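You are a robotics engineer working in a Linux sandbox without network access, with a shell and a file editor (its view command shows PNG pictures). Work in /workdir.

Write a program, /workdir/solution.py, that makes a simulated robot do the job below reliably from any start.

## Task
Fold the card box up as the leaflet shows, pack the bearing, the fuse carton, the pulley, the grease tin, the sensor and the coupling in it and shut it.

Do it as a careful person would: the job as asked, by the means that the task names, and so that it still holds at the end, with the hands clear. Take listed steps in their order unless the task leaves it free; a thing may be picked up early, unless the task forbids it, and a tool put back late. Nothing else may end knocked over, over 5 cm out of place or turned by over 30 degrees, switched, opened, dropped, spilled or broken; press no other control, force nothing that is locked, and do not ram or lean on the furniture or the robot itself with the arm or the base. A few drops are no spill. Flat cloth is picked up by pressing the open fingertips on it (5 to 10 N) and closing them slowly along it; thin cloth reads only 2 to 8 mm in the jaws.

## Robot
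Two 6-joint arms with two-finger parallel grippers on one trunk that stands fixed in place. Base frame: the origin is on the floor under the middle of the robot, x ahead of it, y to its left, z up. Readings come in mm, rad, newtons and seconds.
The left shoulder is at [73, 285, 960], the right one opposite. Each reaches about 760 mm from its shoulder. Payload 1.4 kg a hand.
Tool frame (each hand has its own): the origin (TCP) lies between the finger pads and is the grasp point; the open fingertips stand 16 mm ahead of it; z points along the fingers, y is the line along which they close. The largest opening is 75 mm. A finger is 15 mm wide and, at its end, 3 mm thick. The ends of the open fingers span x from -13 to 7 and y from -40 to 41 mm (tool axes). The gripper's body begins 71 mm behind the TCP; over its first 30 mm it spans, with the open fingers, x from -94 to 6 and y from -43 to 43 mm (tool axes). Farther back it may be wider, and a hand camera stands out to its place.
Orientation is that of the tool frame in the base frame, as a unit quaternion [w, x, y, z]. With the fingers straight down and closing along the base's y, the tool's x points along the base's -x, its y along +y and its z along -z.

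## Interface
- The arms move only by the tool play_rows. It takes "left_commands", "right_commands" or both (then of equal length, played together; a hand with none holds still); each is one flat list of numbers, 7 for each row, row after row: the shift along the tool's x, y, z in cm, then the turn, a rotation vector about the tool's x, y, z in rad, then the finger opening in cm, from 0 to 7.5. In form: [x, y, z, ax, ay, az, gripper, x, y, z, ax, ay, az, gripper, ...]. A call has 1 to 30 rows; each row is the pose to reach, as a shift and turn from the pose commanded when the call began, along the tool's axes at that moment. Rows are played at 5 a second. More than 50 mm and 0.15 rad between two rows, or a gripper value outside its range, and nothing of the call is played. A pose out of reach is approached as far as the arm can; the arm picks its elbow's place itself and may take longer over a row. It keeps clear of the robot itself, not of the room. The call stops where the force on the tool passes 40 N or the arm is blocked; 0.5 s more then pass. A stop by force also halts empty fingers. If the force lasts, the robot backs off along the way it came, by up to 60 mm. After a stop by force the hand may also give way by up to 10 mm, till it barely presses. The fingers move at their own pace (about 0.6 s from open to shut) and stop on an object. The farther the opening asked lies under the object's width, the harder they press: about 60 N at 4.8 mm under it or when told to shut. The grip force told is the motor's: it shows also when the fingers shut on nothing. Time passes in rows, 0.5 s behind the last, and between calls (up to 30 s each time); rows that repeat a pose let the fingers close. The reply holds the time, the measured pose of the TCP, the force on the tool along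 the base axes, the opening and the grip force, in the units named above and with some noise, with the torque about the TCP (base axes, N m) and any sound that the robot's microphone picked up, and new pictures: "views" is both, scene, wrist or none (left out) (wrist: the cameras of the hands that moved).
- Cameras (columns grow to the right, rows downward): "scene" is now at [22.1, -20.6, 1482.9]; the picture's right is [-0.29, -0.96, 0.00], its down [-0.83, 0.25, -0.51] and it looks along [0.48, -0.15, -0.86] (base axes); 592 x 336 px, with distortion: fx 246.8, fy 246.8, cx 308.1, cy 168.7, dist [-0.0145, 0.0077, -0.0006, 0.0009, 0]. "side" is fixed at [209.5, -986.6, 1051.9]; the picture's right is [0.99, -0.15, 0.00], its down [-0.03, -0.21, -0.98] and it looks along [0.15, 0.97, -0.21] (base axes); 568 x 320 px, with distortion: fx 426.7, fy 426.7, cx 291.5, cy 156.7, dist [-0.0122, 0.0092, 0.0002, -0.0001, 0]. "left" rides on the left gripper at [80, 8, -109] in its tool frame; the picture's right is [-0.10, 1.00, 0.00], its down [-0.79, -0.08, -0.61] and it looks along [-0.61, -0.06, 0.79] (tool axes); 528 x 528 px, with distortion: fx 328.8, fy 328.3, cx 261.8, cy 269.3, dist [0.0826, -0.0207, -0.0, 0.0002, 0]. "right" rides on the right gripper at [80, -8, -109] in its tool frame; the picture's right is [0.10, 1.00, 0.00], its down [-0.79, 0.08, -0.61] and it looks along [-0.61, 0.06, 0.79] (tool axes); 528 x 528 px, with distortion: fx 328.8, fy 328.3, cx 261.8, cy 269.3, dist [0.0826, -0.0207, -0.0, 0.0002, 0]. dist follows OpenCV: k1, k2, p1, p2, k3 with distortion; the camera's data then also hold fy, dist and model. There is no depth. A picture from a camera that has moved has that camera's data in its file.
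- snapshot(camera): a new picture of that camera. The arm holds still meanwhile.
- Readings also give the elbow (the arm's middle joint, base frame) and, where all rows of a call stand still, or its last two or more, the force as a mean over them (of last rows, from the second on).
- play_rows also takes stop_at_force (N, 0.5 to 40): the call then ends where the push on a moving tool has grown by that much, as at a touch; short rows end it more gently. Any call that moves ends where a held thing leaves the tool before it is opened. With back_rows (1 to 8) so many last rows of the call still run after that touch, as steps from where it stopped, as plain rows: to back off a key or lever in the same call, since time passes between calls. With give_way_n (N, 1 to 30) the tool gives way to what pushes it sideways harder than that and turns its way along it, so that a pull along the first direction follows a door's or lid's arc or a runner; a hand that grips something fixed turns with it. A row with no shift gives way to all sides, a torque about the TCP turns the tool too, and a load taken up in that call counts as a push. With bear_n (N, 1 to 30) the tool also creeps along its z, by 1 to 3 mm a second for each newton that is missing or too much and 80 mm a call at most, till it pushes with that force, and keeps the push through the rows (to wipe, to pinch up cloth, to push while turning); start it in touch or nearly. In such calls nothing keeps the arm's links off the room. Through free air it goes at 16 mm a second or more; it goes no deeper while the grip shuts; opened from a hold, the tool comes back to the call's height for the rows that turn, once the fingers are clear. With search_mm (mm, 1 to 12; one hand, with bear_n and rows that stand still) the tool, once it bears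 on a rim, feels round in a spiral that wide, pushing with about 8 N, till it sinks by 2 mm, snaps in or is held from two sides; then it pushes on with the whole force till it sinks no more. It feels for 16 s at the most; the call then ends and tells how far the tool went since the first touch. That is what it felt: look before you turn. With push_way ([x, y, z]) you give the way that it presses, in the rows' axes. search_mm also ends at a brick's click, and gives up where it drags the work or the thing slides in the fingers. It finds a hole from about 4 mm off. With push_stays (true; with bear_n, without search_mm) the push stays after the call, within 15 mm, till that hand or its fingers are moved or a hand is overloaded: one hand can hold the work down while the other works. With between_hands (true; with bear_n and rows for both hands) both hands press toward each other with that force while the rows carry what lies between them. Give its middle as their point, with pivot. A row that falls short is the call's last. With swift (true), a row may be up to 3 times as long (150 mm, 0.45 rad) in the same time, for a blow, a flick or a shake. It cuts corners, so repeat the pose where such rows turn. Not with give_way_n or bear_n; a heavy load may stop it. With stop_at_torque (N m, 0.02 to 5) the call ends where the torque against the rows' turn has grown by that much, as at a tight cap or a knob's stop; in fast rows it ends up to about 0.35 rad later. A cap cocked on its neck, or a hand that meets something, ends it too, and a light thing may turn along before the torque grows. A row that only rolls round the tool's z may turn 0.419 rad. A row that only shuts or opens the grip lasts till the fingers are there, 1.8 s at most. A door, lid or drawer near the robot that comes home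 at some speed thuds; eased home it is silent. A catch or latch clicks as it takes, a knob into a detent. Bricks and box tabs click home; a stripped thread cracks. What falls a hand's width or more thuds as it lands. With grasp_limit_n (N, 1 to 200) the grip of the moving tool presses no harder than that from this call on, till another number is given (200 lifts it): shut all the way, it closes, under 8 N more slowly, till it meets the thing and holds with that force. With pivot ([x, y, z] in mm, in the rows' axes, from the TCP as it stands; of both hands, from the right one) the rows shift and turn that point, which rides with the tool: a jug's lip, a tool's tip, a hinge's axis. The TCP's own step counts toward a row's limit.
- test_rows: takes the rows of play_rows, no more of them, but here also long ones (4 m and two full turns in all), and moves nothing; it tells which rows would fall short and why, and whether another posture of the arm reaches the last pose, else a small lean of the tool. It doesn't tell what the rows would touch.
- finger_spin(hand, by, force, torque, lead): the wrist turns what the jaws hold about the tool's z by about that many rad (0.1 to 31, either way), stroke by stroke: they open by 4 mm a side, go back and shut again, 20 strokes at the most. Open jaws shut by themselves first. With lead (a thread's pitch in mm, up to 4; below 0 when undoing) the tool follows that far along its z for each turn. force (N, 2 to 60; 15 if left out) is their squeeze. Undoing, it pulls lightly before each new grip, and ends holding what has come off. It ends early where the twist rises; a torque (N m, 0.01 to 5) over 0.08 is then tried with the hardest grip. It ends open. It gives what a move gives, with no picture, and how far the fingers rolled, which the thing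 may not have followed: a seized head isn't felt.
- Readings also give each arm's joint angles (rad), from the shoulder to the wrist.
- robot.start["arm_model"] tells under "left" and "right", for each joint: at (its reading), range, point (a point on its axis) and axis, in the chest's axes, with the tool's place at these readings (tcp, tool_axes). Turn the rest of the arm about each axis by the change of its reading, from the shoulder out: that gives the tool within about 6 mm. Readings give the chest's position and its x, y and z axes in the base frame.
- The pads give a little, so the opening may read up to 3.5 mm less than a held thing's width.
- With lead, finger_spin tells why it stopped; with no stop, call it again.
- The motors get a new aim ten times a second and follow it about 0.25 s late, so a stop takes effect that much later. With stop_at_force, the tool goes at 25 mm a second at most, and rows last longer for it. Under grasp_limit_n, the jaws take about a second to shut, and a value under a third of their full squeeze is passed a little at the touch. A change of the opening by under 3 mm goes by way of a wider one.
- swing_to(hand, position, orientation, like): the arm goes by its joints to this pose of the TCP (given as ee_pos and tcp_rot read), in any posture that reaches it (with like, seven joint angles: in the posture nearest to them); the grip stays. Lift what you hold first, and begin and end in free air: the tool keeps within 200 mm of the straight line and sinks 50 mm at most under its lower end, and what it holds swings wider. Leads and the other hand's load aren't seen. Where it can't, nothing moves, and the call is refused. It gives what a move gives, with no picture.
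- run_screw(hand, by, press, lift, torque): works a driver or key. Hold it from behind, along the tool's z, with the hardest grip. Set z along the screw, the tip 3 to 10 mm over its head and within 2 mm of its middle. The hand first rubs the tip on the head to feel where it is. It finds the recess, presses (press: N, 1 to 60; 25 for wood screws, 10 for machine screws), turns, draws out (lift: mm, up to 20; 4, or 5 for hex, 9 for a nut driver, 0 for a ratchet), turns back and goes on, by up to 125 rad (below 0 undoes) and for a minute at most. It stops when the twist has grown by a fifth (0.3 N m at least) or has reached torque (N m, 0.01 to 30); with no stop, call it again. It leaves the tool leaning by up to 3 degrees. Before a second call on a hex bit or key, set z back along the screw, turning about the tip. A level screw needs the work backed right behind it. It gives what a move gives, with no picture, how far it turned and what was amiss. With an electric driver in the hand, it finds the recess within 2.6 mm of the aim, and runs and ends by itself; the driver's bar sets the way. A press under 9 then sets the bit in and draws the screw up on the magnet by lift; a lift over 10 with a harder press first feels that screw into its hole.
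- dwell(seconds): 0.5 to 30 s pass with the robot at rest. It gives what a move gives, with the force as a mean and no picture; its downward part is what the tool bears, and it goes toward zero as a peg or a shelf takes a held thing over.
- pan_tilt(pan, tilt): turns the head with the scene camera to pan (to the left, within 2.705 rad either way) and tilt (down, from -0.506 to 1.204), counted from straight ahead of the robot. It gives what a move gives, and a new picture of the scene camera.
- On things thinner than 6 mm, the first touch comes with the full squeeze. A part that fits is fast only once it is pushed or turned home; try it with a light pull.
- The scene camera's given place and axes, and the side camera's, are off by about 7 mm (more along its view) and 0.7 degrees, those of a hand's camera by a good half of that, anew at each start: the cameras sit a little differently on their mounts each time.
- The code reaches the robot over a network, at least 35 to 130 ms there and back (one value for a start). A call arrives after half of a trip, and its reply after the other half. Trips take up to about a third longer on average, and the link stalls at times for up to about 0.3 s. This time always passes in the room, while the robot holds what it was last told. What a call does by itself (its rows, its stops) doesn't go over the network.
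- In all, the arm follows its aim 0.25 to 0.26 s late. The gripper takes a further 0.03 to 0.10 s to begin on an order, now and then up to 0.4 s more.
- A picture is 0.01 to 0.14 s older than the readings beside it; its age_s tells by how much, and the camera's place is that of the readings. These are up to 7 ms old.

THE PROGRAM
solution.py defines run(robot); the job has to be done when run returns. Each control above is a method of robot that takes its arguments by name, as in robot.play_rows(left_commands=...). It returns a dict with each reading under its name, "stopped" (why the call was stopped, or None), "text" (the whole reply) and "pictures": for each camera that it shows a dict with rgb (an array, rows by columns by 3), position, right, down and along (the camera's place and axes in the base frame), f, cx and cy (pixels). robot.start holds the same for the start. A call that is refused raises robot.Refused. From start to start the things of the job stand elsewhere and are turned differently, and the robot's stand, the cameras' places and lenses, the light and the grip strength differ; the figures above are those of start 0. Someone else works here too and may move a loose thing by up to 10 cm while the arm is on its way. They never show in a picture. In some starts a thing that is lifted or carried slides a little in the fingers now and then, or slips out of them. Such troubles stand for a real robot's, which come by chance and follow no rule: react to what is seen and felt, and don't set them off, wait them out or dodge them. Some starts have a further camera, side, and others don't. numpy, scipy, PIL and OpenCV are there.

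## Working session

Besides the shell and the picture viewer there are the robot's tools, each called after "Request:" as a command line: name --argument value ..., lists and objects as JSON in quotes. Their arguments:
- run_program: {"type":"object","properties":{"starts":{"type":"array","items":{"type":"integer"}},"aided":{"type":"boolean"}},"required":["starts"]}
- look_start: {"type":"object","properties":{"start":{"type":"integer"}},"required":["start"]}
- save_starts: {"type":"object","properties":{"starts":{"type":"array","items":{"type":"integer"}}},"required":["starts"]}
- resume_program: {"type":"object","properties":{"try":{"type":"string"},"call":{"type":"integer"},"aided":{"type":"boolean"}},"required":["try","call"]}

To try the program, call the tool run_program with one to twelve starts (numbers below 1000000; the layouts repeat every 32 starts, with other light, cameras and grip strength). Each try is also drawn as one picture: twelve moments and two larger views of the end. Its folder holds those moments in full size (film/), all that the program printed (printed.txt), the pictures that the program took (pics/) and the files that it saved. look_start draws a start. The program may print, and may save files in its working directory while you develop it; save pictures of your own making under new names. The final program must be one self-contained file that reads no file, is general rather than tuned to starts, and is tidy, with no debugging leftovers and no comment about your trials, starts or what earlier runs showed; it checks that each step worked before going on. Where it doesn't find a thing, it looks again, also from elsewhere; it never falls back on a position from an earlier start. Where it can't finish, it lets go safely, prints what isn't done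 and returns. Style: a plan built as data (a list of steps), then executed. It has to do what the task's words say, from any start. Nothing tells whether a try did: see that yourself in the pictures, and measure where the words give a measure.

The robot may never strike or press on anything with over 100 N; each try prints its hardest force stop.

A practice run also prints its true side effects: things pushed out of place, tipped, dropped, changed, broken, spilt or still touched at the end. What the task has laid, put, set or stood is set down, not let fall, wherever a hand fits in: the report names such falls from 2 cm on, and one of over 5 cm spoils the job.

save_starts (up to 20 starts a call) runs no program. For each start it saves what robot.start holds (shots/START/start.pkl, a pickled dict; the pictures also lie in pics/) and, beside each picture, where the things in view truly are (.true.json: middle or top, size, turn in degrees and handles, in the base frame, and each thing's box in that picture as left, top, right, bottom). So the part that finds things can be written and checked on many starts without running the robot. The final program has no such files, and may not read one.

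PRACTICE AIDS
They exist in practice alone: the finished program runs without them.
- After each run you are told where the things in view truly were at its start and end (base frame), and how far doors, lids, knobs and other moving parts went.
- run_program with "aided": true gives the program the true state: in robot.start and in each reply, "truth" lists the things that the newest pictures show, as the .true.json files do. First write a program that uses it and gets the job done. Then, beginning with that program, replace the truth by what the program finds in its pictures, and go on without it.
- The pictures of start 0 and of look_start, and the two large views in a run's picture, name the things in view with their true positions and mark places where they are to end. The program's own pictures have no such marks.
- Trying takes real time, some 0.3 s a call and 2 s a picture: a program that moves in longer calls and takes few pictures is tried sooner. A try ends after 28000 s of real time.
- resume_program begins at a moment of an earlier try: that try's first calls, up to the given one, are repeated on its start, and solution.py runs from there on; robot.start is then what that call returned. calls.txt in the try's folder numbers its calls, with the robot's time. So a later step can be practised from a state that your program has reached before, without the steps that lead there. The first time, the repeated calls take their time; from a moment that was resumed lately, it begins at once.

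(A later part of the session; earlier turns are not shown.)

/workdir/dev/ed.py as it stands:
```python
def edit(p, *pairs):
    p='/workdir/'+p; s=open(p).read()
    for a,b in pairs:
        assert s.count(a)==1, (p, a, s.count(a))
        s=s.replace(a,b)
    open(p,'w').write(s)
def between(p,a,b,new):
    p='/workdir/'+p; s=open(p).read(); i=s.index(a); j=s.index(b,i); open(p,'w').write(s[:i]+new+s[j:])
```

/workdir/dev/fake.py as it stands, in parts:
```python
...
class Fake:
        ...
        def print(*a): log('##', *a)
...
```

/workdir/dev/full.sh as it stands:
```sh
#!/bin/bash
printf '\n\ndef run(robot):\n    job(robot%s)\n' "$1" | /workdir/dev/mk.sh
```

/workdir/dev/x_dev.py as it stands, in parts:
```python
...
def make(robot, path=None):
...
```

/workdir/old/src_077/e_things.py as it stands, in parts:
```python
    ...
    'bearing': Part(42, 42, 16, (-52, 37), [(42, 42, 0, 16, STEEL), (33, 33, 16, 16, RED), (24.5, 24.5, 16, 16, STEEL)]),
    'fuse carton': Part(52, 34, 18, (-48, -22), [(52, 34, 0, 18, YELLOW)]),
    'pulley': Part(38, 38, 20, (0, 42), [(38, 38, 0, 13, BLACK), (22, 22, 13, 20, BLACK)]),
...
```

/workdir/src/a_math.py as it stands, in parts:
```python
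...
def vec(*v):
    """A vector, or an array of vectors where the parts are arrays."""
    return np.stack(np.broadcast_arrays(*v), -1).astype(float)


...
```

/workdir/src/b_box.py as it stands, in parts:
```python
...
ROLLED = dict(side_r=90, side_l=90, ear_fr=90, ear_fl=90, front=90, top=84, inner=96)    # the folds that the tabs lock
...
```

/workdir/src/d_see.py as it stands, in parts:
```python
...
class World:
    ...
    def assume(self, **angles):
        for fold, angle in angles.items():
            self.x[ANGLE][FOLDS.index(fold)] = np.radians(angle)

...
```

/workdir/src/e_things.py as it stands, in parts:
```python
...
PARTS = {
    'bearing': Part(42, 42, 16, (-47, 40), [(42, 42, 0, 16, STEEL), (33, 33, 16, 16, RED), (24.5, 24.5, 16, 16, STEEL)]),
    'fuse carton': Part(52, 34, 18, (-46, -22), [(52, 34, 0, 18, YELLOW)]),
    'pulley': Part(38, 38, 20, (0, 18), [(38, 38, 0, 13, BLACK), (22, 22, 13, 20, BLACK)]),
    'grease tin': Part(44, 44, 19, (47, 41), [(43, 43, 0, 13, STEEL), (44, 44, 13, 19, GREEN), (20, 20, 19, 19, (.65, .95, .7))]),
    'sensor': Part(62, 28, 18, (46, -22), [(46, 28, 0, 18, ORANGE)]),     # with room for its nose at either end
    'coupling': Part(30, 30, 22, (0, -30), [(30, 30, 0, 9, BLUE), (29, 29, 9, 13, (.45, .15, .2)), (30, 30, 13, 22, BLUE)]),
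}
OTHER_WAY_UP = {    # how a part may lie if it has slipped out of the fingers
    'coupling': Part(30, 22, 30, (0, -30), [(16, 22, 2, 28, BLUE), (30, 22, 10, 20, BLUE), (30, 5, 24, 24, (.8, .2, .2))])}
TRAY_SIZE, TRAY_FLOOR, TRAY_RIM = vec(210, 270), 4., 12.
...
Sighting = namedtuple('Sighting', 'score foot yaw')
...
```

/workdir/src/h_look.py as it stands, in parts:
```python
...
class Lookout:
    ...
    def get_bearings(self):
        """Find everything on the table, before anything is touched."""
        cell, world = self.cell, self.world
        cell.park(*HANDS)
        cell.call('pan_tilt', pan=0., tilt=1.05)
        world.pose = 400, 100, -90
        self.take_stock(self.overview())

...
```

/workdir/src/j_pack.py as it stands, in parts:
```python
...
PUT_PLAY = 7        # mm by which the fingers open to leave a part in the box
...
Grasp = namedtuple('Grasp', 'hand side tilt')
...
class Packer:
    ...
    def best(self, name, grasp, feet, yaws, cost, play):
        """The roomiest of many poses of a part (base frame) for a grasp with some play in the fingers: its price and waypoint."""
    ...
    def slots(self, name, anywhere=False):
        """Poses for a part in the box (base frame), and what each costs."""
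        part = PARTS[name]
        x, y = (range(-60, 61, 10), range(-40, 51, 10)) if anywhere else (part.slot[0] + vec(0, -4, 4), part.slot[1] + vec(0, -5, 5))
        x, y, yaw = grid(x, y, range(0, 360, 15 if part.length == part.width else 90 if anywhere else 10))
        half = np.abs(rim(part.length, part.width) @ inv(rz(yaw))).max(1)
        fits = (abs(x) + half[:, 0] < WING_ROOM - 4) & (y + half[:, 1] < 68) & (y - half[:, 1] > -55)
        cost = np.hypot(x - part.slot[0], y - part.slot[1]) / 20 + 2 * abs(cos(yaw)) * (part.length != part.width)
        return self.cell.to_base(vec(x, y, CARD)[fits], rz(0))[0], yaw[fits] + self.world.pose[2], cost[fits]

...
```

```bash
cd /workdir; sed -n 1,200p dev/fake.py | cut -c1-220 | head -70; grep -A12 "== pack the sensor" /tmp/dry12/log.txt | cut -c1-160 | head -30
```

```text
"""Dry run on a robot that follows its commands; the looks are replaced by the truth of a layout."""
import sys, os, re, pickle, runpy, json, glob, numpy as np, time
os.environ['DRY'] = '1'; S = sys.argv[1]; os.makedirs(f'/tmp/dry{S}', exist_ok=True); os.chdir(f'/tmp/dry{S}'); open('log.txt', 'w')
exec(compile(open('/workdir/solution.py').read(), 'solution.py', 'exec'))
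st = pickle.load(open(f'/workdir/shots/{S}/start.pkl', 'rb'))
T = {t['name']: t for f in glob.glob(f'/workdir/shots/{S}/pics/*.true.json') for t in json.load(open(f))['things']}
class Fake:
    start = st; t = 0; Refused = KeyboardInterrupt
    def reply(self):
        c = Fake.cell; r = dict(time_s=round(self.t, 1), text='time_s', stopped=None, pictures=st['pictures'], truth=[])
        for h, a in c.arms.items():
            q = np.zeros(7); q[a.kin.JOINTS] = a.goal
            r.update({h + '_joint angles': q, h + '_ee_pos': a.kin.forward(a.goal)[0], h + '_grip_width': max(a.grip, 30 * Fake.part, 2), h + '_wrist_force': np.zeros(3), h + '_grasp_force': 0})
        return r
    part = 0
    def play_rows(self, **kw):
        Fake.part = {30: 1, 200: 0}.get(kw.get('grasp_limit_n'), Fake.part)
        rows = [np.reshape(v, (-1, 7)) for k, v in kw.items() if k.endswith('commands')]; self.t += .2 * len(rows[0]) + .65; return self.reply()
    def dwell(self, seconds): self.t += seconds; return self.reply()
    def __getattr__(self, n): return lambda **kw: self.reply()
call = Dev.call
def spy(self, n, **kw): Fake.cell = self; self.heard = 'click'; return call(self, n, **kw)
Dev.call = spy
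def bearings(self):
    c = self.cell; c.park(*HANDS); b = T['card box']; self.world.pose = (*b['centre'][:2], b['yaw'])
    c.lying = {n: Sighting(1, vec(*T[n]['centre'][:2], 744), T[n]['yaw']) for n in PARTS if n in T}
    G = {n: vec(a, b, 0) for n, (a, b) in zip(PARTS, [(-45, -80), (45, -80), (-45, 0), (45, 0), (-45, 80), (45, 80)])}
    if len(c.lying) < 2: raise Trouble('layout unknown')
    P = np.array([s.foot for s in c.lying.values()]); Q = np.array([G[n] for n in c.lying])
    yaw = min(np.arange(0, 360, 1.), key=lambda a: np.var(P - Q @ rz(a).T, 0).sum()); mid = (P - Q @ rz(yaw).T).mean(0)
    c.lying = {n: c.lying.get(n, Sighting(1, mid + rz(yaw) @ G[n], yaw)) for n in PARTS}
    self.tray = Sighting(1, vec(*mid[:2], TABLE), yaw); c.blocks['tray'] = prism(self.tray.foot + rim(*TRAY_SIZE) @ rz(yaw).T, 2, 752, yaw)
    L = {0:(665,530,-74),4:(635,580,-95),5:(690,540,-94),7:(540,580,-88),9:(525,529,-87),11:(645,520,-95),13:(640,625,-109),17:(710,665,-75),18:(514,505,-105),20:(650,540,-71),21:(645,535,-105),26:(640,490,-102), **{2: (
    c.blocks['leaflet'] = leaflet_block(Sighting(1, vec(*L[:2], TABLE), L[2]))
Lookout.get_bearings = bearings
World.fit = lambda self, pic: (100, 1.); World.match_lid = World.scan = World.fit_fingers = lambda *a: None; World.misfits = lambda *a: []
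Lookout.picture = lambda self, camera: self.cell.call('snapshot', camera=camera) and None; DevLookout.picture = Lookout.picture
Lookout.take_stock = lambda self, s: self.cell.blocks.update(tray=prism(self.tray.foot + rim(*TRAY_SIZE) @ rz(self.tray.yaw).T, 2, 752, self.tray.yaw)); Lookout.count = lambda self: setattr(self, "counted", 6); Lookout.s
if len(sys.argv) > 2:
    def run(robot):
        c, l, f, p, plan = make(robot); l.get_bearings(); c.world.assume(**ROLLED, ear_br=80, ear_bl=80, back=27, lid=9, wing_r=95, wing_l=95, tuck=68); c.world.locked = list(ROLLED)
        c.world.pose = 420, int(sys.argv[2]), 12
        global print
        say = print
        def print(*a): log('##', *a)
        try: execute(plan[[s.what for s in plan].index('pack the bearing'):], c, l, f); say('DONE', c.time)
        except Trouble as e: say('FAILED', e)
        print = say
t = time.time(); run(Fake()); print('cpu', time.time() - t)
== pack the sensor
  station [375 94 -34]2.2 1 0.5s
  504 transfer right at [358 -41 26] err [0 0 0] z [52 24 -82] w 75.0
   settle right [0 0 0 0 0 0] [4 13 8 -9 9 9] [0. 0. 0.] [0. 0. 0.]
  505 transfer right at [358 -41 12] err [0 0 0] z [52 24 -82] w 75.0
  506 transfer right at [358 -41 12] err [0 0 0] z [52 24 -82] w 30.0
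  507 transfer right at [358 -41 52] err [0 0 0] z [52 24 -82] w 30.0
  509 transfer right at [232 -163 38] err [0 0 0] z [57 5 -82] w 30.0
   settle right [0 0 0 0 0 0] [4 13 8 -9 9 9] [0. 0. 0.] [0. 0. 0.]
  510 transfer right at [232 -163 8] err [0 0 0] z [57 5 -82] w 30.0
  511 transfer right at [232 -164 102] err [0 0 0] z [57 5 -82] w 75.0
SURVEY 513 t 1182 cpu 118 [375 94 -34] None ear_br:87 ear_bl:87 back:40 wing_r:95 wing_l:95 tuck:70 lying 2 packed 4
== pack the sensor
  station [375 94 -34]1.7 1 0.5s
  515 transfer right at [229 -163 24] err [0 0 0] z [14 10 -98] w 58.0
   settle right [0 0 0 0 0 0] [4 13 8 -9 9 9] [0. 0. 0.] [0. 0. 0.]
  516 transfer right at [229 -163 10] err [0 0 0] z [14 10 -98] w 58.0
  517 transfer right at [229 -163 10] err [0 0 0] z [14 10 -98] w 30.0
  518 transfer right at [229 -163 50] err [0 0 0] z [14 10 -98] w 30.0
   glance 520 right [0. 0. 0.]
  521 transfer right at [46 -21 35] err [0 0 0] z [0 17 -98] w 30.0
   settle right [0 0 0 0 0 0] [4 13 8 -9 -5 9] [0. 0. 0.] [0. 0. 0.]
  522 transfer right at [46 -21 5] err [0 0 0] z [0 17 -98] w 30.0
  523 transfer right at [46 -21 99] err [0 0 0] z [0 17 -98] w 75.0
SURVEY 525 t 1206 cpu 119 [375 94 -34] None ear_br:87 ear_bl:87 back:40 wing_r:95 wing_l:95 tuck:70 lying 1 packed 5
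```

```bash
cd /workdir; sed -e '/^if len(sys.argv) > 2:/,$d' dev/fake.py > /tmp/fk.py; cat >> /tmp/fk.py <<'EOF'
c, l, f, p, plan = make(Fake()); l.get_bearings(); c.world.assume(**ROLLED, ear_br=80, ear_bl=80, back=43, lid=0, wing_r=95, wing_l=95, tuck=66); c.world.locked = list(ROLLED)
for pose in ((385,95,-33),(385,95,-10),(405,90,13),(400,60,15),(375,60,-20)):
    c.world.pose = pose; c.packed={}
    out=[]
    for name in PARTS:
        r=[(p.best(name, Grasp('right', 0, tilt), *p.slots(name), PUT_PLAY), tilt) for tilt in (0,-10,-20,10)]
        out.append(name[:4]+' '+'/'.join(f'{a[0]+abs(t)/30:.1f}' for a,t in r))
        c.packed[name]=Sighting(1,vec(*PARTS[name].slot,2),90)
    print(pose,' '.join(out))
EOF
python3 /tmp/fk.py 12; grep -h "station" runs/078_start{47,56,61}/log.txt | tail -24 | cut -c1-40 | tr '\n' ' '
```

```text
(385, 95, -33) bear inf/inf/1.2/1.0 fuse 2.1/0.5/0.7/2.8 pull 0.4/inf/0.9/3.9 grea inf/inf/1.5/1.2 sens inf/0.5/0.7/inf coup 0.4/0.7/1.0/3.5
(385, 95, -10) bear 0.3/1.4/1.1/0.9 fuse 0.3/0.4/0.7/3.0 pull 0.7/1.4/0.8/3.8 grea inf/inf/2.2/3.5 sens inf/0.9/0.8/inf coup 0.5/0.7/1.0/3.7
(405, 90, 13) bear 0.2/0.6/1.1/1.1 fuse 0.2/0.4/0.7/3.4 pull 0.9/inf/0.8/inf grea inf/inf/inf/inf sens inf/inf/1.6/inf coup 1.0/0.8/1.0/2.1
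(400, 60, 15) bear 0.1/0.5/1.1/0.7 fuse 0.1/0.4/0.7/2.9 pull 0.5/0.6/0.8/3.4 grea inf/inf/1.8/inf sens 1.8/1.2/0.9/2.1 coup 0.8/0.7/1.0/1.7
(375, 60, -20) bear 0.2/0.8/1.1/0.5 fuse 0.1/0.4/0.7/2.6 pull 0.2/0.5/0.8/3.6 grea 1.0/inf/1.2/2.7 sens 0.5/0.5/0.7/2.2 coup 0.4/0.7/0.9/1.9
  station [423 123 -90]1.9 1 1.1s   station [424 122 -89]3.6 [424 107 -89]   station [431 119 -93]inf [401 104 -93]   station [415 132 -78]2.0 1 1.0s   station [415 132 -79]1.9 1 1.6s   station [414 134 -76]0.3 1 0.1s   station [410 138 -76]3.1 [455 108 -99]   station [413 139 -76]3.5 [458 109 -99]   station [427 138 -107]2.3 1 2.6s   station [432 137 -108]1.4 1 0.1s   station [436 141 -106]inf [481 126 164   station [498 175 163]0.5 1 0.5s   station [498 173 164]0.4 1 0.5s   station [499 173 163]1.1 1 0.4s   station [499 175 165]inf [439 145 15]1   station [436 151 16]1.4 1 1.4s   station [436 151 16]3.4 [406 136 16]3.   station [437 151 16]3.3 [392 136 16]3.   station [437 151 16]3.3 [392 136 16]3.   station [437 151 16]3.8 [392 136 16]3.   station [437 151 16]2.8 1 0.3s   station [437 152 16]1.9 1 0.2s   station [437 152 16]1.5 1 0.8s   station [433 157 15]0.2 1 0.0s 
```

```bash
cd /workdir; cat > /tmp/e92.py <<'EOF'
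from ed import *
edit('src/e_things.py', ("(-47, 40)", "(-46, 39)"), ("(0, 18)", "(-4, 14)"), ("(47, 41)", "(42, 38)"), ("(46, -22)", "(44, -22)"), ("(-46, -22)", "(-48, -22)"),
   ("22, (0, -30)", "22, (-2, -33)"), ("30, (0, -30)", "30, (-2, -33)"))
edit('src/j_pack.py', ("part.slot[0] + vec(0, -4, 4)", "part.slot[0] + vec(0, -4, 4, -8, 8)"))
EOF
PYTHONPATH=dev python3 /tmp/e92.py; dev/full.sh; python3 /tmp/fk.py 12; grep -A7 "^PARTS" src/e_things.py | cut -c1-60
```

```text
(385, 95, -33) bear 1.4/inf/1.1/0.9 fuse 2.4/0.5/0.8/2.8 pull 0.5/1.2/1.0/3.9 grea inf/inf/1.1/1.0 sens 2.3/0.5/0.8/3.0 coup 0.8/0.8/1.2/3.6
(385, 95, -10) bear 0.3/1.3/1.1/0.9 fuse 0.3/0.4/0.8/3.1 pull 0.8/1.1/0.8/3.6 grea inf/inf/1.5/2.9 sens 2.3/0.8/0.8/2.9 coup 1.0/0.8/1.2/3.5
(405, 90, 13) bear 0.2/0.6/1.0/1.1 fuse 0.2/0.4/0.8/3.4 pull 1.0/1.3/0.8/inf grea inf/inf/inf/inf sens 3.2/inf/1.5/2.6 coup 1.0/0.9/1.2/2.0
(400, 60, 15) bear 0.1/0.5/1.0/0.7 fuse 0.1/0.4/0.8/2.9 pull 0.7/0.5/0.8/2.9 grea inf/inf/1.3/inf sens 1.9/1.1/0.9/2.3 coup 0.8/0.8/1.2/1.4
(375, 60, -20) bear 0.2/0.8/1.0/0.5 fuse 0.1/0.4/0.7/2.7 pull 0.2/0.5/0.8/3.4 grea 0.7/1.6/0.9/2.1 sens 0.4/0.5/0.7/2.3 coup 0.7/0.8/1.1/1.6
PARTS = {
    'bearing': Part(42, 42, 16, (-46, 39), [(42, 42, 0, 16, 
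    'fuse carton': Part(52, 34, 18, (-48, -22), [(52, 34, 0,
    'pulley': Part(38, 38, 20, (-4, 14), [(38, 38, 0, 13, BL
    'grease tin': Part(44, 44, 19, (42, 38), [(43, 43, 0, 13
    'sensor': Part(62, 28, 18, (44, -22), [(46, 28, 0, 18, O
    'coupling': Part(30, 30, 22, (-2, -33), [(30, 30, 0, 9, 
}
```

```bash
cd /workdir; cat > /tmp/e92.py <<'EOF'
from ed import *
edit('src/e_things.py', ("(-46, 39)", "(-48, 39)"), ("(-4, 14)", "(0, -28)"), ("(42, 38)", "(4, 27)"), ("(44, -22)", "(46, -22)"), ("(-48, -22)", "(-47, -22)"),
   ("22, (-2, -33)", "22, (50, 39)"), ("30, (-2, -33)", "30, (50, 39)"))
EOF
PYTHONPATH=dev python3 /tmp/e92.py; dev/full.sh; python3 /tmp/fk.py 12
```

```text
(385, 95, -33) bear 1.4/inf/1.2/1.0 fuse 2.2/0.5/0.7/2.8 pull 0.3/0.7/1.0/3.5 grea 1.5/inf/0.9/3.7 sens inf/0.7/0.9/inf coup inf/inf/1.5/2.3
(385, 95, -10) bear 0.3/1.3/1.1/0.9 fuse 0.3/0.4/0.7/3.1 pull 0.5/0.7/1.0/3.8 grea 1.0/inf/0.9/4.0 sens inf/1.2/1.0/inf coup inf/inf/2.5/3.8
(405, 90, 13) bear 0.2/0.6/1.0/1.1 fuse 0.2/0.4/0.7/3.4 pull 0.8/0.8/1.0/2.0 grea 1.0/inf/0.9/4.3 sens inf/inf/1.9/inf coup inf/inf/inf/inf
(400, 60, 15) bear 0.1/0.5/1.0/0.7 fuse 0.1/0.4/0.7/2.9 pull 0.7/0.7/1.0/1.3 grea 0.4/0.7/0.8/3.2 sens 3.8/2.7/1.2/4.9 coup inf/inf/1.7/3.4
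(375, 60, -20) bear 0.2/0.8/1.1/0.5 fuse 0.1/0.4/0.7/2.7 pull 0.2/0.6/1.0/1.8 grea 0.5/0.6/0.8/3.8 sens 0.7/0.7/0.9/5.1 coup 0.8/inf/1.2/1.5
```

```bash
cd /workdir; cat > /tmp/e92.py <<'EOF'
from ed import *
edit('src/e_things.py', ("(-48, 39)", "(-46, 39)"), ("(0, -28)", "(-4, 14)"), ("(4, 27)", "(43, 38)"), ("(46, -22)", "(45, -22)"), ("(-47, -22)", "(-46, -22)"),
   ("22, (50, 39)", "22, (0, -33)"), ("30, (50, 39)", "30, (0, -33)"))
EOF
PYTHONPATH=dev python3 /tmp/e92.py; dev/full.sh; python3 /tmp/fk.py 12 | head -2; python3 -m pyflakes solution.py 2>/dev/null | head
```

```text
(385, 95, -33) bear 1.4/inf/1.1/0.9 fuse 2.1/0.5/0.7/2.8 pull 0.5/1.2/1.0/3.9 grea inf/inf/1.2/1.0 sens 2.4/0.5/0.8/3.2 coup 0.7/0.8/1.2/3.5
(385, 95, -10) bear 0.3/1.3/1.1/0.9 fuse 0.3/0.4/0.7/3.0 pull 0.8/1.1/0.8/3.6 grea inf/inf/1.6/2.8 sens 2.5/0.8/0.8/2.9 coup 0.9/0.8/1.2/2.9
```

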